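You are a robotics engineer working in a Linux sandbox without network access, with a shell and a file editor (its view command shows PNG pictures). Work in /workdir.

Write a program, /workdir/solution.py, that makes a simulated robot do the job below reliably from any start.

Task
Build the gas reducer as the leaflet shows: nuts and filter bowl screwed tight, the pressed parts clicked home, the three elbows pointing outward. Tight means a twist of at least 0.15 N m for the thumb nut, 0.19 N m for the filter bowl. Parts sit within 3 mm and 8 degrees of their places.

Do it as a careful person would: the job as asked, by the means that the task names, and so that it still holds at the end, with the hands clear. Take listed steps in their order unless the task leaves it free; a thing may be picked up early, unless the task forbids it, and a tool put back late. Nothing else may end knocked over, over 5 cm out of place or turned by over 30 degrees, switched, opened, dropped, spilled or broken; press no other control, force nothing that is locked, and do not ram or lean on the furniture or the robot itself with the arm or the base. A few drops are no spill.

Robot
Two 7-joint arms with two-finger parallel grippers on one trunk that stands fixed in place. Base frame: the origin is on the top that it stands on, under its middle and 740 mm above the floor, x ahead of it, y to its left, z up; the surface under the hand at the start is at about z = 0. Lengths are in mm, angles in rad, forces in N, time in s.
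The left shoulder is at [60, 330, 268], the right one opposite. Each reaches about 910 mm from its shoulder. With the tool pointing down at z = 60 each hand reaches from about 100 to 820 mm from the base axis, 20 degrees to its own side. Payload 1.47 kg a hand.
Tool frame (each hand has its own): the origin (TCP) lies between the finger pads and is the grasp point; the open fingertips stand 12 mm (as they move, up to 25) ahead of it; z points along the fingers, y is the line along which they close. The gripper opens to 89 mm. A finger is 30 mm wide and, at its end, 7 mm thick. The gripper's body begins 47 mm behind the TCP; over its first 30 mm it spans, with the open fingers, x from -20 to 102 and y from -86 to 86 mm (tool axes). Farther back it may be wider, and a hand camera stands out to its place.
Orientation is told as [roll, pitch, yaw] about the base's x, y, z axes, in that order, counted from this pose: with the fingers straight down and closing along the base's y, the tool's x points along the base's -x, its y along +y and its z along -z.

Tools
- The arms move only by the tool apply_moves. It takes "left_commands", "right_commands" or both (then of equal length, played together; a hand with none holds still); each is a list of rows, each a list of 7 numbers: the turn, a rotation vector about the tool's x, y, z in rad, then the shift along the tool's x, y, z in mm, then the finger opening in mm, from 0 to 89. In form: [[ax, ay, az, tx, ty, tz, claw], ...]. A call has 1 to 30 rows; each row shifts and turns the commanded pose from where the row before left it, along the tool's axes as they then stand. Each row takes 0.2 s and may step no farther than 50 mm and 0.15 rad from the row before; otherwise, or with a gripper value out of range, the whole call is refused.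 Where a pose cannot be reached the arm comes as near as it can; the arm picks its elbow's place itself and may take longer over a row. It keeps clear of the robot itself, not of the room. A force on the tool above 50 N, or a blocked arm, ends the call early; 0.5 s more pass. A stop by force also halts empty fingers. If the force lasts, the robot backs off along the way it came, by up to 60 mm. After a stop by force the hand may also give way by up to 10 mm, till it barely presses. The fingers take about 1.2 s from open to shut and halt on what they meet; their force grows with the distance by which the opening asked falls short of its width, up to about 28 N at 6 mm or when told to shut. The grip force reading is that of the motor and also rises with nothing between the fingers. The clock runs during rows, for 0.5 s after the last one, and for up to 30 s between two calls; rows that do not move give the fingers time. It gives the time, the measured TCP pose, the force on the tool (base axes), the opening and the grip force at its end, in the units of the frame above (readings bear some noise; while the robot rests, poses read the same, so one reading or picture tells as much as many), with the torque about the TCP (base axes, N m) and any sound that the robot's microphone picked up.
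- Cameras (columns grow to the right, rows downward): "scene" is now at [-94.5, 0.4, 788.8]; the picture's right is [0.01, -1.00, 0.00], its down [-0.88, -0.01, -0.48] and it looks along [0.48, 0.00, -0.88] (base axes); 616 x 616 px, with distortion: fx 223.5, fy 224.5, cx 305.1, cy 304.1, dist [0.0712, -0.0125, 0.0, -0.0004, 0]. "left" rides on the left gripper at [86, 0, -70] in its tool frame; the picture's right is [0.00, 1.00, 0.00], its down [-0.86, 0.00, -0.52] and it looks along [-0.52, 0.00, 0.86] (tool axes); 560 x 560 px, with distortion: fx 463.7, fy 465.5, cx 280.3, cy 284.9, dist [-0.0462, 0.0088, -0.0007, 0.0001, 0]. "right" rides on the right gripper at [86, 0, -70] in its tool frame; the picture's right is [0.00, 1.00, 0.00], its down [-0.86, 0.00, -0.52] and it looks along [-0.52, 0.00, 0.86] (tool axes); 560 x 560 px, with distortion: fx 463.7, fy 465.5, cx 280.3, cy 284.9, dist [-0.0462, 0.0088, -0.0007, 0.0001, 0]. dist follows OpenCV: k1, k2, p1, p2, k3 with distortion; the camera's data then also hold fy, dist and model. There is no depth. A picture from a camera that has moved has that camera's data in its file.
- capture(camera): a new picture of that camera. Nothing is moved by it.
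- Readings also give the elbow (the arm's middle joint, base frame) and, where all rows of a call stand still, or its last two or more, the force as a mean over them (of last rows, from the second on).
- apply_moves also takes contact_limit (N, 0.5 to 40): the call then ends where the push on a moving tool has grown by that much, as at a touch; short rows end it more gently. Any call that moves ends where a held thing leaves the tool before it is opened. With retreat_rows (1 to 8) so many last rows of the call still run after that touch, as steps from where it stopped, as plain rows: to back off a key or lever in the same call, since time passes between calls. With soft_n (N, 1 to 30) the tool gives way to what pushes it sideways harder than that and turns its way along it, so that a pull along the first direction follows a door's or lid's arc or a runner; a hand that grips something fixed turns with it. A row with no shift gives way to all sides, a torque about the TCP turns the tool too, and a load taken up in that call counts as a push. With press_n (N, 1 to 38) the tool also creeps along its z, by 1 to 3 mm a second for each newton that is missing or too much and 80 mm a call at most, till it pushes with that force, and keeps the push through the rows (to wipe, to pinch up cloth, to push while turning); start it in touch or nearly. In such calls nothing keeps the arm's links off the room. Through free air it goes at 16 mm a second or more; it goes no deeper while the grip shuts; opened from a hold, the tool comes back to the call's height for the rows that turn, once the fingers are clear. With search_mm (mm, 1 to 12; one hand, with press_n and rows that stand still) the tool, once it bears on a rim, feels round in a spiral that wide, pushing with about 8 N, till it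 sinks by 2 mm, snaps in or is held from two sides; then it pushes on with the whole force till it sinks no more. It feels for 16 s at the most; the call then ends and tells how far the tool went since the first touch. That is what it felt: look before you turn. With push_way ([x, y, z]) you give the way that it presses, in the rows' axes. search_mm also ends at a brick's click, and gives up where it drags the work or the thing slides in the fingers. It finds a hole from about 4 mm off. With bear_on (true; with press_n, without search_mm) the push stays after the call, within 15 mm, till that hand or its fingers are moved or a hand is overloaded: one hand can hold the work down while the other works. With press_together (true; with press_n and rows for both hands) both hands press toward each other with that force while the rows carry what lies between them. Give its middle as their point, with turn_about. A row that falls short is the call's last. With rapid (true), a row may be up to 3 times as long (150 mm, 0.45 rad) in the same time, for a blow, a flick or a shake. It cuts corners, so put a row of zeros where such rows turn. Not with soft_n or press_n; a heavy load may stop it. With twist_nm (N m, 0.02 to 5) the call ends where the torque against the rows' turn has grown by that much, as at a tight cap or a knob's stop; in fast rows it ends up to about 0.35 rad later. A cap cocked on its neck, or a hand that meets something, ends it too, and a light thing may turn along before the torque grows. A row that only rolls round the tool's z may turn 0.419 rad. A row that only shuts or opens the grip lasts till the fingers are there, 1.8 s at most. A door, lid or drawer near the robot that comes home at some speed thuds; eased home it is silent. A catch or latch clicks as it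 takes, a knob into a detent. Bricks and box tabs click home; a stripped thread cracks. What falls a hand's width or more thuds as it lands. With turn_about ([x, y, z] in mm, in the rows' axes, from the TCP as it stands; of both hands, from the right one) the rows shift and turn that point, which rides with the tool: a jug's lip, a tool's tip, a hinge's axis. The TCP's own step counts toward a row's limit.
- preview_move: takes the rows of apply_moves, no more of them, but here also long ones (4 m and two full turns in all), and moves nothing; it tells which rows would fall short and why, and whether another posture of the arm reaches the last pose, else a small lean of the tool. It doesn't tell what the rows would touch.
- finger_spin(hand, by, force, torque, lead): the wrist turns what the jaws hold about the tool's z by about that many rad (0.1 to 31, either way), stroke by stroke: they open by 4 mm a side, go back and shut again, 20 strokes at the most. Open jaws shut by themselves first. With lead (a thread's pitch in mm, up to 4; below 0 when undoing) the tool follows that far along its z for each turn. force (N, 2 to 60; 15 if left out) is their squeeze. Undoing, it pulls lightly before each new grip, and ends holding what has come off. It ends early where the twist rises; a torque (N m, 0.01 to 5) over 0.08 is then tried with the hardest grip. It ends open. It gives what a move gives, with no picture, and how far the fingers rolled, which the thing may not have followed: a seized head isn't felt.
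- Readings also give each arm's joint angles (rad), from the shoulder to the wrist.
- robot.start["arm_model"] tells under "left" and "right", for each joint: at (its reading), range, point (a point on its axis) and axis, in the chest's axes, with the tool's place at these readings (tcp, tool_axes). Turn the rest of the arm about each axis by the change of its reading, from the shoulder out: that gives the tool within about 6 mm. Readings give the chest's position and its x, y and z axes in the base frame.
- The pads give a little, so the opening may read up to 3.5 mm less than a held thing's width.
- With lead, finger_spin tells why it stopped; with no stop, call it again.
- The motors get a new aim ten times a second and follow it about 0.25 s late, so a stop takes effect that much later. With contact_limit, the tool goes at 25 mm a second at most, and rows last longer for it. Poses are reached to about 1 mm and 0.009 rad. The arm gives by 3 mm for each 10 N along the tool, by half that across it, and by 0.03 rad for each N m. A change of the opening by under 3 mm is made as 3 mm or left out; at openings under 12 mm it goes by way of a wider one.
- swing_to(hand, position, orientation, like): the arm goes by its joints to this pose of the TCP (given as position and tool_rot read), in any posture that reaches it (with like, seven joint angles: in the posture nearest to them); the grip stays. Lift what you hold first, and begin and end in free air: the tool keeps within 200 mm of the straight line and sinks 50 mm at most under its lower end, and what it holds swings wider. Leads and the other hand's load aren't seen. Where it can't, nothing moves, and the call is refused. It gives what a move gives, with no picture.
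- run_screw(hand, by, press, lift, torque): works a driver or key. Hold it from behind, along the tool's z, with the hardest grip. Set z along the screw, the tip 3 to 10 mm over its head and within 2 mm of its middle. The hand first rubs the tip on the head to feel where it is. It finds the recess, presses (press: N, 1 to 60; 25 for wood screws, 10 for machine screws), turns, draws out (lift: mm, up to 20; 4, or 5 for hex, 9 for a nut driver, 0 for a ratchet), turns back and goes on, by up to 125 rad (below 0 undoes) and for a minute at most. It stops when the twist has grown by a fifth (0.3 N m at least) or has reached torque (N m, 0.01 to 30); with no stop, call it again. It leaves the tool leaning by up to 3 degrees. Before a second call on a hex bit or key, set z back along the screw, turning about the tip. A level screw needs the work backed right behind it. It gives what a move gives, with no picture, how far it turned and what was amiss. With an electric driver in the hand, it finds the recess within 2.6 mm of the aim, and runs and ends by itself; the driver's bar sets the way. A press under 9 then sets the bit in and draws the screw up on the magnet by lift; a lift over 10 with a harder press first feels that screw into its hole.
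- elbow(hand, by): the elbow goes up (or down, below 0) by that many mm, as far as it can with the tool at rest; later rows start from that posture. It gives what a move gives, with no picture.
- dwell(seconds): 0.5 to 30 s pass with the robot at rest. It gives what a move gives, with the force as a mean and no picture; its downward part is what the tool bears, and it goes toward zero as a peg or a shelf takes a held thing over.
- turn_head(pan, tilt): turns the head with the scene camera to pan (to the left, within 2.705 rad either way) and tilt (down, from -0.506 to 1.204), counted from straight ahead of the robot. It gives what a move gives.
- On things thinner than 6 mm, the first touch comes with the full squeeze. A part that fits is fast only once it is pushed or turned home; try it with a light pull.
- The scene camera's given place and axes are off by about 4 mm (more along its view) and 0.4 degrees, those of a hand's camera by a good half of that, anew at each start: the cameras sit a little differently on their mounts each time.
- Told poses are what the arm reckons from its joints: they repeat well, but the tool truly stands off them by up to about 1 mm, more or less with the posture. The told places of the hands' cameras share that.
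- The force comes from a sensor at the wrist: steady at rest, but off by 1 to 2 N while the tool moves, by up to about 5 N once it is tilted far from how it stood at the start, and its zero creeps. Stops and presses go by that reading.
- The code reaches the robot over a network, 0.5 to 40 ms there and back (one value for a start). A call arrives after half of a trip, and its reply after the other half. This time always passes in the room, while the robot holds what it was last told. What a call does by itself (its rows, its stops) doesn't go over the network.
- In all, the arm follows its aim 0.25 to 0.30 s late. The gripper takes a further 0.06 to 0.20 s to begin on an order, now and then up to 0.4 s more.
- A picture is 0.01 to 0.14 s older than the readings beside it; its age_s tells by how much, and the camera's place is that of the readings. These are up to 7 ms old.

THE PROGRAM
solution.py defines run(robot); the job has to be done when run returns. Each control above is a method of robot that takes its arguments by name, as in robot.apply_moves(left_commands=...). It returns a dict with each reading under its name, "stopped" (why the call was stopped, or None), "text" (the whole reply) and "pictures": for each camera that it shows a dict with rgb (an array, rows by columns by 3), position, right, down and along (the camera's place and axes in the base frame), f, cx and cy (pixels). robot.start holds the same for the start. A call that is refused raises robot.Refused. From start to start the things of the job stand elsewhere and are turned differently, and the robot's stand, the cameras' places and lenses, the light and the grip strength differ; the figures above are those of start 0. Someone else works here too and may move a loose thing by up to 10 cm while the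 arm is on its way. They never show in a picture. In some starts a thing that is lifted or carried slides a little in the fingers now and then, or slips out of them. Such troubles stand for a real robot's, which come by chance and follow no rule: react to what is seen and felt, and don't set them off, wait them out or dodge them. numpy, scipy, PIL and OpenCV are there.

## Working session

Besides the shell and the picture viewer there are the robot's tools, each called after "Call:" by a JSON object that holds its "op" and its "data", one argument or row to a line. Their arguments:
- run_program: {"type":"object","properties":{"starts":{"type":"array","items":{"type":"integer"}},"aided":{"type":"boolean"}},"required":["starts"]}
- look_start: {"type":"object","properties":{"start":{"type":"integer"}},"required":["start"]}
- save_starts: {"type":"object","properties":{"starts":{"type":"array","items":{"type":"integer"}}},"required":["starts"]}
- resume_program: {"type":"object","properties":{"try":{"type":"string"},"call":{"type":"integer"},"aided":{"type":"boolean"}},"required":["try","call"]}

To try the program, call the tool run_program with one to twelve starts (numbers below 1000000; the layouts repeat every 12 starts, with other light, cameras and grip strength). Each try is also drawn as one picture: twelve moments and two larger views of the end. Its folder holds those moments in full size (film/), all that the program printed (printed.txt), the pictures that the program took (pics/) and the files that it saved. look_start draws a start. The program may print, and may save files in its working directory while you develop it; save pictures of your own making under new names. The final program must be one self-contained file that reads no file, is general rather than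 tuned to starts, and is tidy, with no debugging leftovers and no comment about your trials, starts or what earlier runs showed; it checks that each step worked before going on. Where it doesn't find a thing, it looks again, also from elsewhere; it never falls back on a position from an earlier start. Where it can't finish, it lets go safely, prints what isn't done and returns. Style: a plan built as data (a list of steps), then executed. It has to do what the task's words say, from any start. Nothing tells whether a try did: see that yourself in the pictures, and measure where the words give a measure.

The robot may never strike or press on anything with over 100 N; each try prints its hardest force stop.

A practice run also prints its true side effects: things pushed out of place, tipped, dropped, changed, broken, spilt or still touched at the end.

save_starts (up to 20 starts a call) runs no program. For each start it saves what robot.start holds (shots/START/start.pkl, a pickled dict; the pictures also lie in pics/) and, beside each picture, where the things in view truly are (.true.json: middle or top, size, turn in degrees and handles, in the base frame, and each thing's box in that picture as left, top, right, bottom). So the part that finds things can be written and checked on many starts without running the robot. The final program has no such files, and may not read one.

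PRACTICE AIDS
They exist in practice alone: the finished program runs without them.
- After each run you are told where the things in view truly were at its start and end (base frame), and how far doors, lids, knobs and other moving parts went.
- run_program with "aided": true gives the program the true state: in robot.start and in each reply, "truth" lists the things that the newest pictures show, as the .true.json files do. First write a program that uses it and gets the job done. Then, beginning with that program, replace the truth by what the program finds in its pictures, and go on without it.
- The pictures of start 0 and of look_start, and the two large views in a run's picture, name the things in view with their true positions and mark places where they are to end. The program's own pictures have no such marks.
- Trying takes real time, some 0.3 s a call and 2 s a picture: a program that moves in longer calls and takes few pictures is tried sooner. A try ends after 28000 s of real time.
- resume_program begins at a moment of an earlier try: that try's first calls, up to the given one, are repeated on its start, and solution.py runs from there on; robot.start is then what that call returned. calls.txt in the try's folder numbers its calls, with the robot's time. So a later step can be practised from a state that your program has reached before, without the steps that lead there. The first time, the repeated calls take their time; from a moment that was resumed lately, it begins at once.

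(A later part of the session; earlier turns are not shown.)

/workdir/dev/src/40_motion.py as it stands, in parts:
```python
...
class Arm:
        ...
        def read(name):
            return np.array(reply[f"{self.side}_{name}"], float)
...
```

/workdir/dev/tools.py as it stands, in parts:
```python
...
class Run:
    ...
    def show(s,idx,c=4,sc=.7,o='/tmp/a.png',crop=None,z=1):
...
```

Call:
{"op": "run_program", "data": {
  "starts": [36,37,39,41,42,43,44,45,46,47],
  "aided": true
}}

```text
start 36: the program ran to its end; ended at 2144 s after 826 calls; force stops 0; side effects: none; picture: runs/028_start36/film.png
truly, at the start (base frame, mm): valve pin middle [209.0, 298.0, 7.0], turned 27.0 degrees; valve lever middle [279.0, 156.0, 4.0], turned 0.0 degrees; diaphragm middle [293.0, 343.0, 11.0], turned -23.0 degrees; main spring middle [122.0, 28.0, 15.0], turned 141.0 degrees; spring seat middle [405.0, 202.0, 7.0], turned 21.0 degrees; reducer cover middle [482.0, 302.0, 27.0], turned 124.0 degrees; filter element middle [466.0, -63.0, 13.0], turned -42.0 degrees; ring magnet middle [277.0, 230.0, 5.0], turned -80.0 degrees; thumb nut middle [482.0, -165.0, 7.0], turned -111.0 degrees; thumb nut middle [194.0, -399.0, 7.0], turned 75.0 degrees; thumb nut middle [147.0, -79.0, 7.0], turned -150.0 degrees; thumb nut middle [363.0, -329.0, 7.0], turned 129.0 degrees; adjuster cap middle [427.0, -161.0, 7.0], turned -120.0 degrees; filter bowl middle [202.0, 18.0, 19.0], turned 166.0 degrees; water elbow middle [475.0, -340.0, 9.0], turned 113.0 degrees; water elbow middle [378.0, -392.0, 9.0], turned 137.0 degrees
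truly, at the end (base frame, mm): reducer cover middle [344.0, -1.0, 86.0], turned 90.0 degrees; ring magnet middle [345.0, 88.0, 69.0], turned -81.0 degrees; thumb nut middle [384.0, 39.0, 73.0], turned -115.0 degrees; thumb nut middle [384.0, -39.0, 73.0], turned 72.0 degrees; thumb nut middle [306.0, -39.0, 73.0], turned -161.0 degrees; thumb nut middle [306.0, 39.0, 73.0], turned 115.0 degrees; adjuster cap middle [344.0, -1.0, 111.0], turned -119.0 degrees; filter bowl middle [345.0, 88.0, 57.0], turned 109.0 degrees; water elbow middle [367.0, -90.0, 49.0], turned -90.0 degrees; water elbow middle [324.0, -90.0, 49.0], turned -87.0 degrees; gas elbow middle [263.0, 0.0, 49.0], turned -92.0 degrees; temperature sensor middle [417.0, -17.0, 50.0], turned -122.0 degrees; inlet bung middle [417.0, 19.0, 44.0], turned -50.0 degrees
inlet bung: the inlet bung is no longer where it was
The gas reducer is built.
real 2559s, in calls 2325s, pictures 163

start 37: the program ran to its end; ended at 1981 s after 778 calls; force stops 0; side effects: none; picture: runs/028_start37/film.png
truly, at the start (base frame, mm): diaphragm middle [392.0, 482.0, 11.0], turned 158.0 degrees; main spring middle [348.0, 571.0, 15.0], turned 10.0 degrees; spring seat middle [472.0, 268.0, 7.0], turned -164.0 degrees; reducer cover middle [257.0, 421.0, 27.0], turned -173.0 degrees; filter element middle [467.0, 200.0, 13.0], turned -158.0 degrees; ring magnet middle [469.0, 312.0, 5.0], turned -173.0 degrees; thumb nut middle [463.0, 42.0, 7.0], turned -22.0 degrees; thumb nut middle [478.0, -144.0, 7.0], turned -14.0 degrees; thumb nut middle [368.0, -21.0, 7.0], turned -154.0 degrees; adjuster cap middle [347.0, -214.0, 7.0], turned -1.0 degrees; filter bowl middle [446.0, 382.0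, 19.0], turned 83.0 degrees; water elbow middle [153.0, 38.0, 9.0], turned 75.0 degrees; water elbow middle [359.0, -173.0, 9.0], turned -71.0 degrees; gas elbow middle [174.0, -197.0, 8.0], turned -6.0 degrees; temperature sensor middle [362.0, 43.0, 8.0], turned -31.0 degrees; inlet bung middle [133.0, 237.0, 9.0], turned 152.0 degrees
truly, at the end (base frame, mm): reducer cover middle [345.0, 200.0, 86.0], turned 180.0 degrees; thumb nut middle [306.0, 239.0, 73.0], turned 175.0 degrees; thumb nut middle [384.0, 239.0, 73.0], turned -29.0 degrees; thumb nut middle [384.0, 161.0, 73.0], turned -27.0 degrees; thumb nut middle [306.0, 161.0, 73.0], turned -166.0 degrees; adjuster cap middle [345.0, 200.0, 111.0], turned -1.0 degrees; filter bowl middle [345.0, 288.0, 57.0], turned 32.0 degrees; water elbow middle [367.0, 110.0, 49.0], turned -91.0 degrees; water elbow middle [323.0, 110.0, 49.0], turned -89.0 degrees; gas elbow middle [263.0, 200.0, 49.0], turned -90.0 degrees; temperature sensor middle [417.0, 183.0, 50.0], turned -136.0 degrees; inlet bung middle [417.0, 219.0, 44.0], turned 77.0 degrees
The gas reducer is built.
real 2329s, in calls 2133s, pictures 151

start 39: the program ran to its end; ended at 1868 s after 672 calls; force stops 0; side effects: none; picture: runs/028_start39/film.png
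truly, at the start (base frame, mm): valve pin middle [387.0, 286.0, 7.0], turned -27.0 degrees; valve lever middle [175.0, 300.0, 4.0], turned 175.0 degrees; diaphragm middle [220.0, 470.0, 11.0], turned 126.0 degrees; main spring middle [466.0, 154.0, 15.0], turned 151.0 degrees; spring seat middle [337.0, 313.0, 7.0], turned -76.0 degrees; reducer cover middle [358.0, 522.0, 27.0], turned -62.0 degrees; filter element middle [368.0, 387.0, 13.0], turned 39.0 degrees; ring magnet middle [435.0, 313.0, 5.0], turned -144.0 degrees; thumb nut middle [363.0, -229.0, 7.0], turned -166.0 degrees; thumb nut middle [368.0, -79.0, 7.0], turned 166.0 degrees; thumb nut middle [347.0, -312.0, 7.0], turned 166.0 degrees; thumb nut middle [372.0, -130.0, 7.0], turned -100.0 degrees; adjuster cap middle [477.0, 51.0, 7.0], turned 84.0 degrees; filter bowl middle [472.0, 421.0, 19.0], turned 179.0 degrees; water elbow middle [147.0, -139.0, 9.0], turned -121.0 degrees; water elbow middle [439.0, -77.0, 9.0], turned -119.0 degrees
truly, at the end (base frame, mm): reducer cover middle [345.0, 99.0, 86.0], turned -75.0 degrees; thumb nut middle [306.0, 139.0, 72.0], turned 168.0 degrees; thumb nut middle [306.0, 61.0, 73.0], turned 101.0 degrees; thumb nut middle [384.0, 61.0, 72.0], turned 141.0 degrees; thumb nut middle [384.0, 139.0, 72.0], turned -116.0 degrees; adjuster cap middle [345.0, 99.0, 111.0], turned 84.0 degrees; filter bowl middle [345.0, 188.0, 57.0], turned 75.0 degrees; water elbow middle [147.0, -139.0, 9.0], turned -121.0 degrees; water elbow middle [439.0, -77.0, 9.0], turned -119.0 degrees; gas elbow middle [268.0, 109.0, 50.0], turned -155.0 degrees; temperature sensor middle [417.0, 83.0, 50.0], turned -148.0 degrees; inlet bung middle [417.0, 119.0, 45.0],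 turned 56.0 degrees
valve lever: the valve lever is no longer where it was
valve lever: the valve lever cannot be reached from above
thumb nut: the thumb nut slipped out of the fingers
gas elbow: the fingers met something beside the gas elbow
gas elbow: the fingers met something beside the gas elbow
gas elbow: the fingers met something beside the gas elbow
gas elbow: the fingers met something beside the gas elbow
gas elbow: the fingers met something beside the gas elbow
Not done: gas elbow, water elbow, water elbow
real 2188s, in calls 1961s, pictures 132

start 41: the program ran to its end; ended at 2143 s after 828 calls; force stops 0; side effects: none; picture: runs/028_start41/film.png
truly, at the start (base frame, mm): valve pin middle [381.0, 525.0, 7.0], turned -158.0 degrees; valve lever middle [145.0, 152.0, 4.0], turned 97.0 degrees; diaphragm middle [225.0, 335.0, 11.0], turned -92.0 degrees; main spring middle [227.0, 487.0, 15.0], turned -41.0 degrees; reducer cover middle [356.0, 420.0, 27.0], turned 167.0 degrees; filter element middle [413.0, 290.0, 13.0], turned -147.0 degrees; ring magnet middle [294.0, 280.0, 5.0], turned -150.0 degrees; thumb nut middle [513.0, -201.0, 7.0], turned 16.0 degrees; thumb nut middle [185.0, 72.0, 7.0], turned -101.0 degrees; thumb nut middle [435.0, -71.0, 7.0], turned -61.0 degrees; thumb nut middle [357.0, -295.0, 7.0], turned 59.0 degrees; adjuster cap middle [145.0, -164.0, 7.0], turned -155.0 degrees; filter bowl middle [475.0, 425.0, 19.0], turned -13.0 degrees; water elbow middle [136.0, -42.0, 9.0], turned -56.0 degrees; water elbow middle [439.0, -185.0, 9.0], turned 108.0 degrees; gas elbow middle [367.0, -199.0, 8.0], turned 159.0 degrees
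truly, at the end (base frame, mm): reducer cover middle [346.0, 100.0, 86.0], turned -180.0 degrees; thumb nut middle [306.0, 139.0, 73.0], turned 7.0 degrees; thumb nut middle [384.0, 139.0, 73.0], turned -139.0 degrees; thumb nut middle [306.0, 61.0, 73.0], turned -130.0 degrees; thumb nut middle [384.0, 61.0, 73.0], turned 38.0 degrees; adjuster cap middle [346.0, 100.0, 111.0], turned -155.0 degrees; filter bowl middle [345.0, 188.0, 57.0], turned -13.0 degrees; water elbow middle [323.0, 10.0, 49.0], turned -91.0 degrees; water elbow middle [368.0, 10.0, 49.0], turned -87.0 degrees; gas elbow middle [263.0, 101.0, 49.0], turned -98.0 degrees; temperature sensor middle [417.0, 83.0, 50.0], turned -151.0 degrees; inlet bung middle [417.0, 119.0, 44.0], turned -138.0 degrees
inlet bung: the inlet bung is no longer where it was
cover: the cover slipped out of the fingers
water elbow: the water elbow slipped out of the fingers
The gas reducer is built.
real 2557s, in calls 2295s, pictures 163

start 42: the program ran to its end; ended at 988 s after 500 calls; force stops 0; side effects: none; picture: runs/028_start42/film.png
truly, at the start (base frame, mm): valve pin middle [345.0, 267.0, 7.0], turned 179.0 degrees; valve lever middle [97.0, 220.0, 4.0], turned -69.0 degrees; diaphragm middle [142.0, 127.0, 11.0], turned 129.0 degrees; main spring middle [386.0, -187.0, 15.0], turned 12.0 degrees; spring seat middle [33.0, 189.0, 7.0], turned -140.0 degrees; reducer cover middle [328.0, 413.0, 27.0], turned -25.0 degrees; filter element middle [357.0, 218.0, 13.0], turned 23.0 degrees; ring magnet middle [522.0, 264.0, 5.0], turned -71.0 degrees; thumb nut middle [428.0, -229.0, 7.0], turned -84.0 degrees; thumb nut middle [521.0, -306.0, 7.0], turned 123.0 degrees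; thumb nut middle [418.0, -286.0, 7.0], turned -175.0 degrees; thumb nut middle [134.0, -1.0, 7.0], turned -20.0 degrees; adjuster cap middle [519.0, -362.0, 7.0], turned -65.0 degrees; filter bowl middle [475.0, 117.0, 19.0], turned 113.0 degrees; water elbow middle [385.0, -364.0, 9.0], turned 23.0 degrees; water elbow middle [351.0, -292.0, 9.0], turned -139.0 degrees
truly, at the end (base frame, mm): diaphragm middle [345.0, 1.0, 65.0], turned 129.0 degrees; main spring middle [346.0, 2.0, 73.0], turned 6.0 degrees; spring seat middle [33.0, 189.0, 7.0], turned -140.0 degrees; reducer cover middle [328.0, 413.0, 27.0], turned -25.0 degrees; filter element middle [357.0, 218.0, 13.0], turned 23.0 degrees; ring magnet middle [522.0, 264.0, 5.0], turned -71.0 degrees; thumb nut middle [428.0, -229.0, 7.0], turned -84.0 degrees; thumb nut middle [521.0, -306.0, 7.0], turned 123.0 degrees; thumb nut middle [418.0, -286.0, 7.0], turned -175.0 degrees; thumb nut middle [134.0, -1.0, 7.0], turned -20.0 degrees; adjuster cap middle [519.0, -362.0, 7.0], turned -65.0 degrees; filter bowl middle [475.0, 117.0, 19.0], turned 113.0 degrees; water elbow middle [385.0, -364.0, 9.0], turned 23.0 degrees; water elbow middle [351.0, -292.0, 9.0], turned -139.0 degrees; gas elbow middle [189.0, -399.0, 8.0], turned 4.0 degrees; temperature sensor middle [417.0, -17.0, 50.0], turned -85.0 degrees
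inlet bung: the inlet bung is no longer where it was
inlet bung: the fingers met something over the inlet bung
main spring: the main spring stands askew
main spring: the main spring is no longer where it was
main spring: no main spring is to be seen
main spring: no main spring is to be seen
main spring: no main spring is to be seen
Not done: main spring, spring seat, cover, thumb nut, thumb nut, thumb nut, thumb nut, adjuster cap, filter element, ring magnet, filter bowl, gas elbow, water elbow, water elbow
real 1250s, in calls 914s, pictures 115

start 43: the program ran to its end; ended at 2121 s after 844 calls; force stops 0; side effects: none; picture: runs/028_start43/film.png
truly, at the start (base frame, mm): valve pin middle [376.0, 339.0, 7.0], turned 37.0 degrees; valve lever middle [355.0, 282.0, 4.0], turned 11.0 degrees; diaphragm middle [293.0, 415.0, 11.0], turned 30.0 degrees; main spring middle [424.0, 549.0, 15.0], turned 50.0 degrees; spring seat middle [427.0, 310.0, 7.0], turned 3.0 degrees; reducer cover middle [545.0, 422.0, 27.0], turned -178.0 degrees; filter element middle [200.0, 89.0, 13.0], turned 81.0 degrees; ring magnet middle [152.0, 301.0, 5.0], turned -90.0 degrees; thumb nut middle [401.0, -268.0, 7.0], turned -23.0 degrees; thumb nut middle [481.0, 32.0, 7.0], turned 161.0 degrees; thumb nut middle [387.0, -109.0, 7.0], turned -127.0 degrees; thumb nut middle [372.0, -372.0, 7.0], turned -156.0 degrees; adjuster cap middle [260.0, -280.0, 7.0], turned -161.0 degrees; filter bowl middle [218.0, 234.0, 19.0], turned 52.0 degrees; water elbow middle [426.0, -165.0, 9.0], turned 50.0 degrees; water elbow middle [521.0, -208.0, 9.0], turned 51.0 degrees
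truly, at the end (base frame, mm): reducer cover middle [345.0, 100.0, 86.0], turned -180.0 degrees; thumb nut middle [306.0, 139.0, 73.0], turned -39.0 degrees; thumb nut middle [384.0, 139.0, 73.0], turned 150.0 degrees; thumb nut middle [306.0, 61.0, 73.0], turned -139.0 degrees; thumb nut middle [384.0, 61.0, 73.0], turned -171.0 degrees; adjuster cap middle [345.0, 100.0, 111.0], turned -133.0 degrees; filter bowl middle [345.0, 188.0, 57.0], turned 15.0 degrees; water elbow middle [367.0, 10.0, 49.0], turned -90.0 degrees; water elbow middle [323.0, 10.0, 49.0], turned -89.0 degrees; gas elbow middle [263.0, 100.0, 49.0], turned -91.0 degrees; temperature sensor middle [417.0, 83.0, 50.0], turned 149.0 degrees; inlet bung middle [417.0, 119.0, 45.0], turned 56.0 degrees
adjuster cap: the adjuster cap slipped out of the fingers
filter bowl: the filter bowl does not go in
The gas reducer is built.
real 2551s, in calls 2316s, pictures 161

start 44: the program ran to its end; ended at 2122 s after 806 calls; force stops 0; side effects: none; picture: runs/028_start44/film.png
truly, at the start (base frame, mm): valve pin middle [480.0, 212.0, 7.0], turned 0.0 degrees; spring seat middle [358.0, 420.0, 7.0], turned 88.0 degrees; reducer cover middle [418.0, 520.0, 27.0], turned -80.0 degrees; filter element middle [463.0, 291.0, 13.0], turned -76.0 degrees; ring magnet middle [399.0, 367.0, 5.0], turned -12.0 degrees; thumb nut middle [63.0, 164.0, 7.0], turned -51.0 degrees; thumb nut middle [361.0, -123.0, 7.0], turned -69.0 degrees; thumb nut middle [375.0, -78.0, 7.0], turned -91.0 degrees; thumb nut middle [360.0, 11.0, 7.0], turned 91.0 degrees; adjuster cap middle [408.0, -155.0, 7.0], turned 20.0 degrees; filter bowl middle [556.0, 485.0, 19.0], turned -88.0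 degrees; water elbow middle [141.0, -77.0, 9.0], turned 87.0 degrees; water elbow middle [182.0, 198.0, 9.0], turned 174.0 degrees; gas elbow middle [482.0, -228.0, 8.0], turned -92.0 degrees; temperature sensor middle [125.0, 154.0, 8.0], turned 11.0 degrees; inlet bung middle [216.0, 124.0, 9.0], turned 121.0 degrees
truly, at the end (base frame, mm): reducer cover middle [346.0, 200.0, 86.0], turned -90.0 degrees; thumb nut middle [306.0, 161.0, 73.0], turned -65.0 degrees; thumb nut middle [384.0, 161.0, 73.0], turned -96.0 degrees; thumb nut middle [306.0, 239.0, 73.0], turned -107.0 degrees; thumb nut middle [384.0, 239.0, 73.0], turned 45.0 degrees; adjuster cap middle [346.0, 200.0, 111.0], turned 49.0 degrees; filter bowl middle [345.0, 288.0, 57.0], turned -13.0 degrees; water elbow middle [323.0, 110.0, 49.0], turned -88.0 degrees; water elbow middle [367.0, 110.0, 49.0], turned -88.0 degrees; gas elbow middle [263.0, 200.0, 49.0], turned -92.0 degrees; temperature sensor middle [417.0, 183.0, 50.0], turned -154.0 degrees; inlet bung middle [417.0, 219.0, 44.0], turned -74.0 degrees
thumb nut: the thumb nut is no longer where it was
The gas reducer is built.
real 2499s, in calls 2283s, pictures 156

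start 45: the program ran to its end; ended at 2649 s after 983 calls; force stops 0; side effects: none; picture: runs/028_start45/film.png
truly, at the start (base frame, mm): valve lever middle [387.0, 261.0, 4.0], turned -89.0 degrees; main spring middle [147.0, 108.0, 15.0], turned 16.0 degrees; spring seat middle [191.0, 257.0, 7.0], turned 177.0 degrees; reducer cover middle [450.0, 483.0, 27.0], turned 87.0 degrees; filter element middle [269.0, 301.0, 13.0], turned -74.0 degrees; ring magnet middle [211.0, 157.0, 5.0], turned 125.0 degrees; thumb nut middle [475.0, 98.0, 7.0], turned 177.0 degrees; thumb nut middle [511.0, -314.0, 7.0], turned -95.0 degrees; thumb nut middle [360.0, -108.0, 7.0], turned -96.0 degrees; thumb nut middle [28.0, -134.0, 7.0], turned 58.0 degrees; adjuster cap middle [149.0, 6.0, 7.0], turned 122.0 degrees; filter bowl middle [471.0, -2.0, 19.0], turned 146.0 degrees; water elbow middle [453.0, -87.0, 9.0], turned 10.0 degrees; water elbow middle [327.0, -24.0, 12.0], turned 80.0 degrees; gas elbow middle [193.0, -316.0, 8.0], turned 25.0 degrees; temperature sensor middle [388.0, -48.0, 8.0], turned 159.0 degrees
truly, at the end (base frame, mm): reducer cover middle [346.0, 100.0, 86.0], turned 90.0 degrees; thumb nut middle [384.0, 139.0, 73.0], turned 141.0 degrees; thumb nut middle [384.0, 61.0, 73.0], turned -111.0 degrees; thumb nut middle [306.0, 61.0, 73.0], turned -107.0 degrees; thumb nut middle [306.0, 139.0, 73.0], turned 35.0 degrees; adjuster cap middle [346.0, 100.0, 111.0], turned 122.0 degrees; filter bowl middle [345.0, 188.0, 57.0], turned -12.0 degrees; water elbow middle [367.0, 10.0, 49.0], turned -90.0 degrees; water elbow middle [323.0, 10.0, 49.0], turned -92.0 degrees; gas elbow middle [263.0, 100.0, 49.0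], turned -89.0 degrees; temperature sensor middle [417.0, 83.0, 50.0], turned -151.0 degrees; inlet bung middle [417.0, 119.0, 44.0], turned 150.0 degrees
water elbow: the water elbow slipped out of the fingers
water elbow: the water elbow is no longer where it was
water elbow: no grip was found for the water elbow
The gas reducer is built.
real 3113s, in calls 2750s, pictures 185

start 46: the program ran to its end; ended at 2256 s after 895 calls; force stops 0; side effects: none; picture: runs/028_start46/film.png
truly, at the start (base frame, mm): valve pin middle [294.0, 261.0, 7.0], turned -162.0 degrees; valve lever middle [236.0, 369.0, 4.0], turned -12.0 degrees; diaphragm middle [137.0, -4.0, 11.0], turned 91.0 degrees; main spring middle [467.0, -47.0, 15.0], turned 76.0 degrees; spring seat middle [397.0, 267.0, 7.0], turned 27.0 degrees; reducer cover middle [149.0, 137.0, 27.0], turned -139.0 degrees; filter element middle [369.0, 130.0, 13.0], turned 31.0 degrees; ring magnet middle [349.0, 244.0, 5.0], turned -78.0 degrees; thumb nut middle [197.0, -120.0, 7.0], turned 34.0 degrees; thumb nut middle [442.0, -248.0, 7.0], turned 167.0 degrees; thumb nut middle [420.0, -313.0, 7.0], turned -122.0 degrees; thumb nut middle [146.0, -194.0, 7.0], turned -107.0 degrees; adjuster cap middle [234.0, -465.0, 7.0], turned 46.0 degrees; filter bowl middle [533.0, 179.0, 19.0], turned 126.0 degrees; water elbow middle [206.0, -400.0, 9.0], turned -173.0 degrees; water elbow middle [356.0, -537.0, 9.0], turned -90.0 degrees
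truly, at the end (base frame, mm): reducer cover middle [346.0, -50.0, 86.0], turned -90.0 degrees; thumb nut middle [384.0, -11.0, 73.0], turned 26.0 degrees; thumb nut middle [306.0, -11.0, 73.0], turned 156.0 degrees; thumb nut middle [384.0, -89.0, 73.0], turned 169.0 degrees; thumb nut middle [306.0, -89.0, 73.0], turned -110.0 degrees; adjuster cap middle [346.0, -50.0, 111.0], turned 32.0 degrees; filter bowl middle [345.0, 38.0, 57.0], turned 15.0 degrees; water elbow middle [367.0, -140.0, 49.0], turned -89.0 degrees; water elbow middle [323.0, -140.0, 49.0], turned -89.0 degrees; gas elbow middle [263.0, -50.0, 49.0], turned -91.0 degrees; temperature sensor middle [417.0, -67.0, 50.0], turned -73.0 degrees; inlet bung middle [417.0, -31.0, 44.0], turned 64.0 degrees
The gas reducer is built.
real 2616s, in calls 2375s, pictures 167

start 47: the program ran to its end; ended at 1961 s after 749 calls; force stops 0; side effects: none; picture: runs/028_start47/film.png
truly, at the start (base frame, mm): valve pin middle [499.0, 345.0, 7.0], turned 5.0 degrees; valve lever middle [263.0, 364.0, 4.0], turned -142.0 degrees; diaphragm middle [133.0, 195.0, 11.0], turned -33.0 degrees; main spring middle [395.0, 504.0, 15.0], turned -141.0 degrees; spring seat middle [489.0, 172.0, 7.0], turned -6.0 degrees; reducer cover middle [374.0, 364.0, 27.0], turned -93.0 degrees; filter element middle [239.0, 25.0, 13.0], turned 7.0 degrees; thumb nut middle [417.0, -344.0, 7.0], turned 42.0 degrees; thumb nut middle [453.0, 117.0, 7.0], turned 104.0 degrees; thumb nut middle [106.0, -123.0, 7.0], turned 74.0 degrees; thumb nut middle [169.0, -84.0, 7.0], turned -8.0 degrees; adjuster cap middle [155.0, 55.0, 7.0], turned -20.0 degrees; filter bowl middle [333.0, 271.0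, 19.0], turned 14.0 degrees; water elbow middle [200.0, -364.0, 9.0], turned -130.0 degrees; water elbow middle [401.0, -154.0, 9.0], turned 120.0 degrees; gas elbow middle [81.0, -53.0, 8.0], turned 64.0 degrees
truly, at the end (base frame, mm): reducer cover middle [346.0, 100.0, 86.0], turned -90.0 degrees; thumb nut middle [384.0, 61.0, 73.0], turned 28.0 degrees; thumb nut middle [384.0, 139.0, 73.0], turned 116.0 degrees; thumb nut middle [306.0, 139.0, 73.0], turned 69.0 degrees; thumb nut middle [306.0, 61.0, 73.0], turned -18.0 degrees; adjuster cap middle [346.0, 100.0, 111.0], turned -50.0 degrees; filter bowl middle [345.0, 188.0, 57.0], turned 6.0 degrees; water elbow middle [323.0, 10.0, 49.0], turned -88.0 degrees; water elbow middle [367.0, 10.0, 49.0], turned -90.0 degrees; gas elbow middle [263.0, 100.0, 49.0], turned -90.0 degrees; temperature sensor middle [417.0, 83.0, 50.0], turned -161.0 degrees; inlet bung middle [417.0, 118.0, 45.0], turned -71.0 degrees
The gas reducer is built.
real 2331s, in calls 2138s, pictures 145
```

```bash
cd /workdir && sec(){ awk -v k="$2" '/^## =====/{on=index($0,k)>0} on' runs/$1/log.txt; }; sec 028_start39 "gas elbow" | grep -v preview | cut -c1-330 | sed -n '1,60p'
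```

```text
## ===== gas elbow
603 t1740.1 apply_moves {'left':(12,[-0.0,0.0,-0.02,117.84,183.31,18.14],89.0)} -> [160.2,71.2,113.3] [-0.002,0.0,1.569] [0.1,-0.2,0.7] [0.04,0.01,0.01] 88.7 0.1 q[0.7,-0.6,0.6,2.8,0.4,0.8,-0.7] 
604 tNone capture {'camera':'left'} -> #122 
## seen gas elbow[160.  92.]0
606 t1746.4 apply_moves {'left':(20,[-0.0,-0.0,-2.32,-9.71,-704.76,-216.02],89.0)} -> [374.6,622.9,330.2] [0.0,-0.001,-2.393] [0.4,-0.6,0.4] [0.07,0.04,0.0] 88.7 0.0 q[-0.5,-0.2,-0.2,1.9,-0.0,1.4,0.0] 
## move right yaw -0.7 tilt 0.95 open 53.3 to [273. 101.  36.] yaw 0.56 tries 1 price 14.8 effort 1.3 sprawl 0.07 0.46
609 t1753.0 apply_moves {'right':(30,[1.29,0.43,-2.89,212.33,-659.98,539.96],53.3)} -> [168.1,81.6,90.4] [0.005,0.956,-0.695] [-0.7,0.1,-0.7] [0.06,-0.01,-0.03] 53.3 0.0 q[0.6,0.2,0.4,2.4,1.2,1.0,-2.5] 
610 tNone capture {'camera':'right'} -> #123 
## there [ 0.53 -0.37  0.  ] 0.83 0.82
611 t1754.1 apply_moves {'right':(1,[-0.01,-0.01,0.01,-11.55,2.39,3.39],53.3)} -> [173.2,80.1,78.5] [-0.005,0.949,-0.712] [-0.8,0.0,-0.9] [0.07,0.0,-0.05] 53.3 0.1 q[0.6,0.2,0.4,2.4,1.2,0.9,-2.5] 
612 t1757.3 apply_moves {'right':(5,[0.0,0.0,0.0,-41.71,-0.0,29.83],53.3),'contact_limit':6} -> [173.0,80.2,27.6] [-0.003,0.948,-0.712] [-0.8,0.0,-0.5] [0.05,-0.04,-0.05] 53.3 0.0 q[0.6,0.4,0.4,2.4,1.3,0.9,-2.7] 
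613 tNone capture {'camera':'right'} -> #124 
## there [0.41 0.26 0.  ] 0.79 0.85
## between [161.06  91.27   7.85] up [-0.11  0.99  0.01] off [ 0.36 -0.75 -0.14]
614 t1759.3 apply_moves {'right':(3,[0.0,0.0,0.0,0.0,0.0,0.0],31.299999999999997)} -> [173.1,80.1,27.7] [-0.005,0.948,-0.712] [-0.8,0.1,-0.5] [0.05,-0.02,-0.04] 39.7 27.5 q[0.6,0.4,0.4,2.4,1.3,0.9,-2.7] 
## width 0.4
615 t1760.7 apply_moves {'right':(4,[-0.0,0.0,-0.0,53.38,0.23,-37.17],31.299999999999997)} -> [172.1,80.8,91.8] [-0.005,0.948,-0.712] [-0.7,0.1,-1.5] [0.07,0.0,-0.05] 39.7 27.6 q[0.6,0.2,0.4,2.4,1.2,1.0,-2.5] 
617 t1767.3 apply_moves {'right':(30,[0.2,-1.1,-1.58,-44.43,22.38,-12.32],31.299999999999997)} -> [250.3,99.6,116.8] [0.005,-0.609,0.562] [-0.9,-0.5,-1.0] [0.08,-0.14,0.01] 39.7 27.3 q[0.2,0.0,1.0,2.5,-1.3,0.4,-1.3] 
618 t1768.3 apply_moves {'right':(2,[0.0,0.0,0.0,0.0,0.0,0.0],31.299999999999997)} -> [250.4,99.3,116.7] [0.006,-0.609,0.56] [-0.8,-0.4,-1.1] [0.07,-0.14,0.0] 39.7 27.3 q[0.2,0.0,1.0,2.5,-1.3,0.4,-1.3] 
619 tNone capture {'camera':'right'} -> #125 
## hold [ 0.47 -0.29 -0.  ] [ 0.   -0.21 -0.01] 0.71
## hold [ 0.25 -0.2  -0.28] [-0.08 -0.18  0.95] 0.7
## body [345.75  98.72   0.71] -0.014 0.61 2594
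620 t1769.2 apply_moves {'right':(1,[0.01,0.0,0.0,-0.38,-1.32,1.06],31.299999999999997)} -> [251.6,98.8,116.4] [-0.003,-0.606,0.558] [-0.7,-0.4,-1.1] [0.06,-0.12,0.0] 39.7 27.5 q[0.2,0.0,1.0,2.5,-1.3,0.4,-1.4] 
621 t1770.6 apply_moves {'right':(4,[0.0,0.0,0.0,6.26,-0.0,9.04],31.299999999999997)} -> [251.6,99.1,105.4] [-0.003,-0.606,0.557] [-0.9,-0.2,-0.9] [0.04,-0.12,-0.01] 39.7 27.4 q[0.2,0.1,1.0,2.5,-1.4,0.4,-1.3] 
622 t1777.2 apply_moves {'right':(30,[-0.0,0.0,0.0,20.18,-0.39,29.16],31.299999999999997),'contact_limit':3} -> [252.4,98.7,69.0] [-0.005,-0.609,0.559] [1.5,0.0,-0.5] [0.08,-0.19,0.01] 39.7 27.4 q[0.3,0.3,0.9,2.4,-1.6,0.5,-1.1] 
623 t1778.5 apply_moves {'right':(5,[-0.0,0.0,0.0,3.36,-0.07,4.86],31.299999999999997),'contact_limit':3} -> [252.7,98.8,66.7] [-0.005,-0.607,0.559] [0.7,-0.1,-0.2] [0.09,-0.16,0.02] 39.7 27.0 q[0.3,0.3,0.9,2.4,-1.6,0.5,-1.1] stopped in row 4 (right hand): the force on the tool changed by as much as was asked; the commanded pose
## touch True [ 0.94  0.02 -0.76]
624 t1779.9 apply_moves {'right':(4,[0.0,0.0,0.0,-0.38,-0.15,-0.05],31.299999999999997)} -> [252.7,98.8,66.7] [-0.005,-0.607,0.559] [0.1,-0.1,-0.2] [0.08,-0.14,0.03] 39.7 27.7 q[0.3,0.3,0.9,2.4,-1.6,0.5,-1.1] 
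## relaxed [ 0.94  0.02 -0.76] [1.  0.1 0.7]
625 t1781.4 apply_moves {'right':(3,[0.0,0.0,0.0,0.0,0.0,0.0],48.7)} -> [252.7,98.7,66.7] [-0.005,-0.607,0.567] [-0.7,-0.3,-0.5] [0.05,-0.14,0.0] 48.4 0.0 q[0.3,0.3,0.9,2.4,-1.6,0.5,-1.1] 
626 t1784.4 apply_moves {'right':(9,[0.0,0.0,0.0,-29.66,-0.21,-42.71],68.7)} -> [252.2,98.8,118.9] [-0.004,-0.608,0.558] [-0.6,-0.6,-0.8] [0.11,-0.14,0.03] 68.5 0.1 q[0.2,0.0,1.0,2.5,-1.3,0.4,-1.4] 
627 tNone capture {'camera':'right'} -> #126 
## body [346.7   99.15   0.37] -0.0098 0.69 2302
## measure 1 [-1.11 -0.36  1.31] [-0.24 -0.15] yaw -63.9 0.73 540
629 t1788.9 apply_moves {'right':(17,[0.4,0.37,1.68,-12.42,11.84,7.92],68.7)} -> [270.6,108.9,117.6] [0.0,0.002,-1.117] [-0.6,-0.3,-0.6] [0.07,-0.1,0.02] 68.5 0.0 q[0.3,0.3,0.9,2.1,-0.3,0.8,-0.7] 
630 tNone capture {'camera':'right'} -> #127 
## body [345.36  98.87   0.99] -0.008 0.67 2763
631 t1791.0 apply_moves {'right':(3,[0.0,0.0,0.0,0.0,0.0,0.0],25.2)} -> [270.6,108.9,117.5] [0.0,0.002,-1.117] [-0.5,-0.4,-0.5] [0.07,-0.1,0.02] 24.8 0.1 q[0.3,0.3,0.9,2.1,-0.3,0.8,-0.7] 
632 t1791.8 apply_moves {'right':(1,[-0.0,-0.0,0.01,0.13,-1.33,14.4],25.2)} -> [269.3,108.5,102.4] [0.0,0.002,-1.126] [-0.6,-0.2,-0.7] [0.03,-0.1,0.02] 24.8 0.0 q[0.3,0.3,0.8,2.1,-0.3,0.8,-0.6] 
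633 t1793.5 apply_moves {'right':(3,[0.0,0.0,0.0,0.0,0.0,30.0],25.2),'contact_limit':5} -> [268.4,108.6,83.2] [0.002,0.002,-1.126] [-1.1,-0.6,0.3] [0.09,-0.1,0.02] 24.8 0.1 q[0.3,0.4,0.8,2.2,-0.4,0.8,-0.6] stopped in row 1 (right hand): the force on the tool changed by as much as was asked; the commanded pose now lies on the row
## gas elbow: the fingers met something beside the gas elbow
## ===== gas elbow
634 t1794.8 apply_moves {'right':(4,[0.0,0.0,0.0,0.04,0.04,-20.0],25.2)} -> [269.9,108.3,102.9] [0.002,0.002,-1.126] [-0.8,-0.2,-0.9] [0.03,-0.13,0.01] 24.8 0.2 q[0.3,0.3,0.8,2.1,-0.3,0.8,-0.6] 
636 t1801.6 apply_moves {'right':(29,[-0.0,-0.0,2.77,-455.85,696.46,-227.37],25.2)} -> [374.7,-622.8,331.5] [0.0,-0.002,2.391] [-1.0,-0.4,-0.7] [0.06,-0.14,0.02] 24.8 0.0 q[-0.8,-0.2,0.0,1.9,0.0,1.4,-0.0] 
638 t1806.8 apply_moves {'left':(19,[-0.0,0.0,1.87,-72.2,582.04,211.9],89.0)} -> [268.7,108.3,118.4] [0.0,0.005,2.019] [0.0,0.1,0.2] [0.0,-0.01,-0.01] 88.7 0.0 q[0.4,-0.4,0.4,2.8,0.3,0.8,-0.5] 
639 tNone capture {'camera':'left'} -> #128 
## body [344.82  99.33   0.74] -0.0063 0.71 1227
640 t1809.1 apply_moves {'left':(3,[0.0,0.0,0.0,0.0,0.0,0.0],25.2)} -> [268.8,109.0,118.4] [0.0,0.005,2.019] [-0.1,0.0,0.2] [0.0,-0.02,-0.01] 25.1 0.2 q[0.4,-0.4,0.4,2.8,0.3,0.8,-0.5] 
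641 t1809.9 apply_moves {'left':(1,[0.0,-0.0,-0.0,0.1,0.12,15.55],25.2)} -> [267.9,108.4,102.8] [-0.002,-0.004,2.019] [0.1,0.0,0.4] [0.0,0.0,0.0] 25.1 0.1 q[0.4,-0.4,0.5,2.8,0.2,0.7,-0.5] 
642 t1811.6 apply_moves {'left':(3,[0.0,0.0,0.0,-0.0,0.0,30.0],25.2),'contact_limit':5} -> [267.3,108.6,83.4] [-0.004,-0.004,2.019] [-0.1,0.4,1.2] [0.04,0.0,0.01] 25.1 0.1 q[0.4,-0.3,0.5,2.8,0.2,0.6,-0.5] stopped in row 1 (left hand): the force on the tool changed by as much as was asked; the commanded pose now lies on the row's
## gas elbow: the fingers met something beside the gas elbow
## ===== gas elbow
643 t1813.0 apply_moves {'left':(4,[0.0,0.0,0.0,-0.08,-0.08,-20.0],25.2)} -> [267.9,108.1,103.9] [-0.002,-0.004,2.019] [-0.1,0.0,0.3] [0.01,-0.02,0.0] 25.1 0.0 q[0.4,-0.4,0.4,2.8,0.2,0.7,-0.5] 
645 t1818.3 apply_moves {'left':(22,[-0.01,0.0,-1.87,6.51,-588.05,-225.36],25.2)} -> [374.7,624.9,328.4] [0.0,-0.005,-2.393] [0.1,-0.1,0.4] [0.03,0.0,0.0] 25.1 0.1 q[-0.4,-0.2,-0.3,1.9,-0.1,1.4,0.0] 
647 t1824.5 apply_moves {'right':(28,[0.0,0.0,0.37,-607.08,-328.6,212.15],25.2)} -> [266.4,109.2,119.7] [0.003,-0.004,2.023] [-0.8,-0.3,-0.8] [0.04,-0.13,0.02] 24.8 0.0 q[0.2,0.3,0.9,2.1,-0.3,0.9,2.5] 
648 tNone capture {'camera':'right'} -> #129 
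## body [345.59  98.62   0.62] -0.0079 0.7 1264
649 t1825.8 apply_moves {'right':(3,[0.0,0.0,0.0,0.0,0.0,0.0],25.2)} -> [266.6,109.1,119.7] [0.004,-0.004,2.021] [-0.9,-0.3,-0.8] [0.04,-0.16,0.02] 24.8 0.0 q[0.2,0.3,0.9,2.1,-0.3,0.9,2.5] 
650 t1826.6 apply_moves {'right':(1,[0.0,0.0,0.0,2.17,-2.33,16.95],25.2)} -> [269.5,108.7,102.5] [-0.005,0.007,2.023] [-0.8,-0.8,-0.7] [0.11,-0.13,0.0] 24.8 0.0 q[0.3,0.4,0.9,2.1,-0.4,0.8,2.5] 
```

```bash
cd /workdir && sec(){ awk -v k="$2" '/^## =====/{on=index($0,k)>0} on' runs/$1/log.txt; }; sec 028_start41 "gas elbow" | grep -E '^##|capture' | cut -c1-200; echo; sec 028_start42 "diaphragm" | grep -E '^##|capture' | cut -c1-200;  sec 028_start42 "main spring" | grep -E '^##|capture' | cut -c1-200 | head -40
```

```text
## ===== gas elbow
592 tNone capture {'camera':'left'} -> #120 
## seen water elbow[ 439. -184.]0 gas elbow[ 367. -198.]0
## move left yaw 1.2 tilt 0.95 open 53.3 to [274. 101.  36.] yaw 1.24 tries 1 price 12.2 effort 0.1 sprawl 0.29 0.09
597 tNone capture {'camera':'left'} -> #121 
## there [-0.23 -0.25  0.  ] 0.75 0.8
600 tNone capture {'camera':'left'} -> #122 
## there [0.05 0.12 0.  ] 0.68 0.85
## between [ 366.9  -198.59    7.04] up [-0.11  0.99 -0.03] off [-0.08  0.37  0.46]
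## width 0.3
605 tNone capture {'camera':'left'} -> #123 
## hold [-0.45  0.03 -0.  ] [ 0.    0.01 -0.02] 0.45
## hold [-0.53 -0.23 -2.  ] [ 0.01 -7.58  1.34] 0.56
## body [345.87 101.91  -0.82] -0.0031 0.6 1982
## touch True [ 1.04 -1.77  8.09]
## search [ 1.3   3.87 -0.11] : it sank and bears again, or is held from two sides; the comm
## relaxed [ 1.3   3.87 -0.11] [-0.1 -0.9  1.3]
612 tNone capture {'camera':'left'} -> #124 
## body [345.43 100.53  -0.73] -0.0047 0.53 1850
## measure 1 [-0.36 -0.64  2.01] [-0.07 -0.29] yaw -20.4 0.62 595
615 tNone capture {'camera':'left'} -> #125 
## body [344.82 100.23   0.01] 0.0012 0.86 1842
623 tNone capture {'camera':'left'} -> #126 
## body [344.96 100.43   0.01] 0.0015 0.88 1656
## measure 1 [-0.1  -0.23  1.94] [ 0.48 -0.05] yaw -1.2 0.67 552
626 tNone capture {'camera':'left'} -> #127 
## body [344.67 100.34  -0.37] 0.0015 0.66 2401
## top 2.01
## pressed 12 1.71 [-2.6  2.7 15.1] 0
## pressed 18 1.61 [-2.6  3.3 19.9] 0
## pressed 24 0.71 [-3.6  5.8 25.7] 1
638 tNone capture {'camera':'left'} -> #128 
## body [344.64 100.33  -0.66] 0.0019 0.67 2294
## measure 1 [-0.22 -0.49  2.76] [-0.49 -2.06] yaw -8.2 0.66 615

## ===== diaphragm
256 tNone capture {'camera':'right'} -> #52 
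## seen diaphragm[142. 128.]1
## move right yaw -2.62 tilt 0.0 open 30.7 to [345.   0.  54.] yaw -2.62 tries 1 price 2.4 effort 0.0 sprawl 0.23 0.12
260 tNone capture {'camera':'right'} -> #53 
## there [ 0.41 -0.05  0.  ] 0.83 0.95
263 tNone capture {'camera':'right'} -> #54 
## there [-0.41 -0.21  0.  ] 0.71 0.8
## between [141.67 127.38  10.63] up [0. 0. 1.] off [ 0.5  -0.71 -0.1 ]
## width -0.4
268 tNone capture {'camera':'right'} -> #55 
## hold [-0.28  0.06  0.  ] [-0.01 -0.04 -0.  ] 0.77
## hold [-0.27  0.05  0.06] [-0.12 -0.06 -0.11] 0.77
## body [344.71   0.15   0.34] -0.001 0.71 6084
## touch True [-0.06  0.33 -0.47]
## relaxed [-0.06  0.33 -0.47] [-0.3  0.5  0.3]
274 tNone capture {'camera':'right'} -> #56 
## body [344.67   0.15   0.53] -0.0011 0.76 6871
## measure 1 [ 0.08  0.61 -0.45] [ 0.39 -0.02] yaw 0.1 0.78 1404
## ===== main spring
277 tNone capture {'camera':'right'} -> #57 
## seen main spring[ 387. -186.]1 water elbow[ 346. -294.]0? thumb nut[ 427. -228.]1 thumb nut[ 417. -285.]1 valve pin[ 370. -368.]-0?
## move right yaw -1.83 tilt 0.0 open 38.3 to [345.   0.  58.] yaw -1.83 tries 1 price 2.7 effort 0.0 sprawl 0.08 0.08
281 tNone capture {'camera':'right'} -> #58 
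## there [-0.41  0.06  0.  ] 0.63 0.78
284 tNone capture {'camera':'right'} -> #59 
## there [-0.11 -1.15  0.  ] 0.57 0.63
## between [ 386.27 -185.88   14.38] up [-0. -0.  1.] off [-0.01 -0.18 -0.1 ]
## width 0.4
289 tNone capture {'camera':'right'} -> #60 
## hold [0.12 0.08 0.  ] [ 0.   0.2 -0. ] 0.49
## hold [0.34 0.03 2.2 ] [  0.34 -10.6   -0.18] 0.71
## body [344.71   0.35   0.44] -0.0006 0.77 5456
## touch True [ 0.31 -0.01 15.83]
## search [ 1.23  2.01 -3.26] ): it sank and bears again, or is held from two sides; the com
## relaxed [ 1.23  2.01 -3.26] [ 0.2 -0.1  1.2]
296 tNone capture {'camera':'right'} -> #61 
## body [344.64   0.2    0.41] -0.0011 0.78 6563
## measure 1 [1.06 2.44 2.01] [-0.95 -3.19] yaw 0.1 0.62 533
299 tNone capture {'camera':'right'} -> #62 
## body [344.57   0.41   0.77] -0.0012 0.72 6641
## measure 2 [1.07 1.58 1.16] [-1.9   7.18] yaw -0.2 0.59 956
302 tNone capture {'camera':'right'} -> #63 
## body [344.49   0.52   0.72] -0.0003 0.82 6385
## measure 3 [1.34 1.81 1.04] [-10.1    3.22] yaw -0.3 0.54 1367
## main spring: the main spring stands askew
## ===== main spring
## move right yaw -1.83 tilt 0.0 open 38.3 to [344.   1.  58.] yaw -1.84 tries 1 price 2.6 effort 0.0 sprawl 0.02 0.07
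306 tNone capture {'camera':'right'} -> #64 
## there [ 0.7  -0.52  0.  ] 0.41 -0.08
## main spring: the main spring is no longer where it was
## ===== main spring
309 tNone capture {'camera':'right'} -> #65 
## seen filter bowl[474. 117.]-0 filter element[356. 218.]1 thumb nut[135.   0.]1 thumb nut[ 35. 189.]1?
312 tNone capture {'camera':'right'} -> #66 
## seen filter bowl[475. 118.]-0? water elbow[ 350. -291.]0 thumb nut[ 417. -285.]1 water elbow[ 388. -373.]0? thumb nut[ 427. -228.]1
315 tNone capture {'camera':'right'} -> #67 
## seen water elbow[ 350. -291.]0 gas elbow[ 189. -398.]0? thumb nut[134.   0.]1 thumb nut[ 427. -228.]1? ring magnet[ 377. -361.]0?
318 tNone capture {'camera':'right'} -> #68 
```

```bash
cd /workdir && cat > dev/sec.sh <<'EOF'
#!/bin/bash
# sec.sh run start name
awk -v k="$3" '/^## =====/{on=index($0,k)>0} on' /workdir/runs/$(printf %03d $1)_start$2/log.txt
EOF
chmod +x dev/sec.sh; dev/sec.sh 28 39 cover | grep -E '^##|capture' | cut -c1-200;  dev/sec.sh 28 39 "thumb nut" | grep -E '^## (measure|spun|touch|search|=)' | cut -c1-150 | head -16; grep '^## seen' runs/028_start39/log.txt | grep -o 'cover[^a-z]*' | head; for s in 36 37 41 43 44 45 46 47; do dev/sec.sh 28 $s cover | grep -E '^## (measure|there|hold)' | awk '{printf "%s %s %s | ", $2, $(NF-1), $NF}'; echo; done
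```

```text
## ===== cover
291 tNone capture {'camera':'left'} -> #61 
## seen cover[358. 522.]1 filter element[368. 387.]1?
## move left yaw -3.44 tilt 0.0 open 51.4 to [345. 100.  60.] yaw -3.93 tries 1 price 2.3 effort 0.0 sprawl 0.06 0.06
295 tNone capture {'camera':'left'} -> #62 
## there [-0.11 -0.03  0.  ] 0.63 0.93
298 tNone capture {'camera':'left'} -> #63 
## there [ 0.11 -0.32  0.  ] 0.58 0.85
## between [357.91 521.5   27.07] up [-0.  0.  1.] off [ 0.25  0.79 -0.38]
## width 0.1
303 tNone capture {'camera':'left'} -> #64 
## hold [0.39 0.47 0.01] [ 0.   -0.58  0.05] 0.38
## hold [0.42 0.51 0.83] [0.1  1.17 0.05] 0.39
## body [345.05  99.62   0.84] -0.0051 0.81 3105
## touch True [ 1.21 -0.34 15.07]
## search [ 0.18 -2.46 -1.92] : it sank and bears again, or is held from two sides; the comm
## relaxed [ 0.18 -2.46 -1.92] [0.4 0.3 0.1]
310 tNone capture {'camera':'left'} -> #65 
## body [345.06  99.75   0.6 ] -0.0053 0.8 4085
## measure 1 [-0.25 -1.44 -0.13] [ 0.41 -0.05] yaw 4.8 0.42 3892
313 tNone capture {'camera':'left'} -> #66 
## body [345.68  99.68   0.96] -0.0058 0.85 3806
## measure 2 [-0.15 -1.55  0.06] [0.24 0.07] yaw 5.0 0.45 6956
## ===== thumb nut
## ===== thumb nut
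## touch True [0.33 0.14 0.27]
## search [-0.05  0.52 -0.63] 
## measure 1 [0.02 0.22 5.87] [-0.21  0.17] yaw 15.0 0.9 464
## spun [-0.01 -0.5   3.33] 17.453 None
## spun [0.39 0.21 2.03] 17.977 None
## spun [ 0.39  0.41 -0.07] 2.967 the twist at the wrist rose to the torque asked for
## spun [-0.61  0.1  -0.97] 0.017 the twist at the wrist rose to the torque asked for
## measure 1 [ 0.04  0.04 -0.27] [-0.14  0.1 ] yaw 15.0 0.89 465
## ===== thumb nut
## touch True [ 0.18  0.6  -0.23]
## search [ 0.23  0.74 -0.42] ): it sank and bears again, or is held from two sides; the com
## measure 1 [0.06 0.1  3.84] [-0.07 -0.05] yaw -0.2 0.71 453
## spun [0.   0.14 0.42] 18.151 None
## spun [ 0.   -0.26 -3.18] 18.151 None
cover[358. 521.]1 
cover[359. 522.]1? 
cover[355. 485.]-1? 
cover[359. 521.]1? 
cover[358. 522.]1 
there 0.69 0.95 | there 0.58 0.85 | hold -0.04] 0.6 | hold -0.02] 0.6 | measure 0.71 3948 | 
there 0.63 0.9 | there 0.49 0.83 | hold -0.09] 0.5 | hold -0.03] 0.47 | there 0.72 0.95 | there 0.59 0.86 | hold ] 0.59 | hold 0.03] 0.59 | measure 0.69 3873 | 
there 0.63 0.94 | there 0.53 0.86 | there 0.65 0.95 | there 0.54 0.86 | hold -0.17] 0.56 | hold -0.18] 0.56 | measure 0.58 3972 | 
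there 0.65 0.95 | there 0.55 0.88 | hold 0.13] 0.57 | hold 0.15] 0.57 | measure 0.69 3947 | 
there 0.69 0.95 | there 0.59 0.86 | hold 0.14] 0.6 | hold 0.18] 0.6 | measure 0.69 3831 | 
there 0.62 0.96 | there 0.54 0.88 | hold ] 0.54 | hold -0.05] 0.54 | measure 0.63 3978 | 
there 0.65 0.93 | there 0.53 0.83 | hold 0.36] 0.54 | hold 0.22] 0.54 | measure 0.64 3942 | 
there 0.62 0.95 | there 0.51 0.87 | hold -0.05] 0.58 | hold -0.14] 0.6 | measure 0.7 3927 | 
```

```bash
cd /workdir && dev/sec.sh 28 39 cover | grep -v '^##' | grep -v preview | cut -c1-420 | sed -n '8,20p'; cat > /tmp/t.py <<'EOF'
exec(open('/workdir/dev/tools.py').read())
r=Run(28,39);r.show([63,64,65],c=3,sc=.9)
EOF
python3 /tmp/t.py
```

```text
299 t521.8 apply_moves {'left':(3,[0.0,0.0,0.0,0.0,0.0,0.0],29.4)} -> [357.9,522.7,44.8] [-0.003,0.0,2.841] [-0.3,0.4,1.1] [0.01,0.08,-0.02] 37.5 28.2 q[-0.3,0.0,-0.3,2.7,-0.0,0.5,-0.9] 
300 t523.1 apply_moves {'left':(4,[-0.0,-0.0,-0.0,0.05,0.89,-65.38],29.4)} -> [358.0,522.2,110.5] [-0.002,0.0,2.841] [0.0,0.4,-1.2] [-0.05,0.0,0.0] 37.5 27.8 q[-0.3,-0.2,-0.3,2.6,-0.1,0.7,-0.8] 
302 t527.1 apply_moves {'left':(16,[-0.0,0.01,0.49,208.8,387.01,-46.85],29.4)} -> [345.1,100.1,157.6] [0.005,0.007,2.352] [0.1,0.0,-1.2] [0.01,0.01,-0.01] 37.2 26.4 q[0.3,-0.3,0.4,2.5,0.1,0.9,-0.2] 
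303 tNone capture {'camera':'left'} -> #64 
304 t528.6 apply_moves {'left':(1,[0.01,0.01,0.0,-0.55,-0.09,1.81],29.4)} -> [344.8,100.1,155.5] [-0.001,0.011,2.352] [-0.1,0.2,-1.1] [-0.02,-0.02,-0.01] 37.2 26.7 q[0.3,-0.3,0.4,2.5,0.1,0.9,-0.2] 
305 t530.0 apply_moves {'left':(4,[0.0,0.0,0.0,-0.18,0.01,11.0],29.4)} -> [344.9,100.2,144.2] [-0.001,0.012,2.352] [0.0,0.0,-1.0] [0.01,0.0,0.0] 37.2 26.9 q[0.3,-0.3,0.4,2.6,0.1,0.8,-0.2] 
306 t535.3 apply_moves {'left':(30,[-0.0,0.0,0.0,-0.76,-0.1,35.97],29.4),'contact_limit':3} -> [345.7,100.2,119.6] [-0.005,0.021,2.353] [0.2,0.2,-1.1] [-0.01,0.03,-0.01] 37.2 26.2 q[0.3,-0.2,0.4,2.6,0.1,0.7,-0.2] stopped in row 24 (left hand): the force on the tool changed by as much as was asked; the commanded pose now lies on the row's line, as far along as the tool got
307 t552.5 apply_moves {'left':(4,[0.0,0.0,0.0,0.0,0.0,0.0],29.4),'press_n':6,'search_mm':4,'push_way':[-0.020998456534033823,0.004998876711802565,0.9997670108854406]} -> [344.7,98.5,102.6] [0.004,0.026,2.417] [0.4,0.3,-0.9] [0.01,0.05,0.01] 36.9 25.5 q[0.3,-0.2,0.4,2.6,0.1,0.7,-0.1] the left tool went since the first touch: [-1.8, -1.3, -16.1] | stopped in row 4 (left hand): it sank and bears again, or is held from 
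308 t554.1 apply_moves {'left':(3,[0.0,0.0,0.0,0.0,0.0,0.0],45.9)} -> [344.9,98.3,102.5] [0.003,0.024,2.417] [0.4,0.1,1.0] [-0.01,0.06,0.0] 46.5 0.1 q[0.3,-0.2,0.4,2.6,0.1,0.7,-0.1] 
309 t556.9 apply_moves {'left':(9,[0.0,0.0,0.0,1.25,0.16,-51.98],65.9)} -> [344.7,98.7,154.3] [0.002,0.03,2.417] [-0.1,0.0,0.9] [0.0,-0.01,-0.01] 65.1 0.1 q[0.3,-0.3,0.4,2.5,0.1,0.8,-0.2] 
310 tNone capture {'camera':'left'} -> #65 
312 t561.1 apply_moves {'left':(15,[0.02,-0.02,-1.51,12.07,-10.37,-59.7],89.0)} -> [357.2,109.9,215.0] [-0.002,-0.002,-2.353] [0.0,-0.2,1.0] [0.03,-0.01,-0.01] 88.7 0.0 q[0.1,-0.4,0.5,2.4,0.2,1.1,1.2] 
313 tNone capture {'camera':'left'} -> #66 
```

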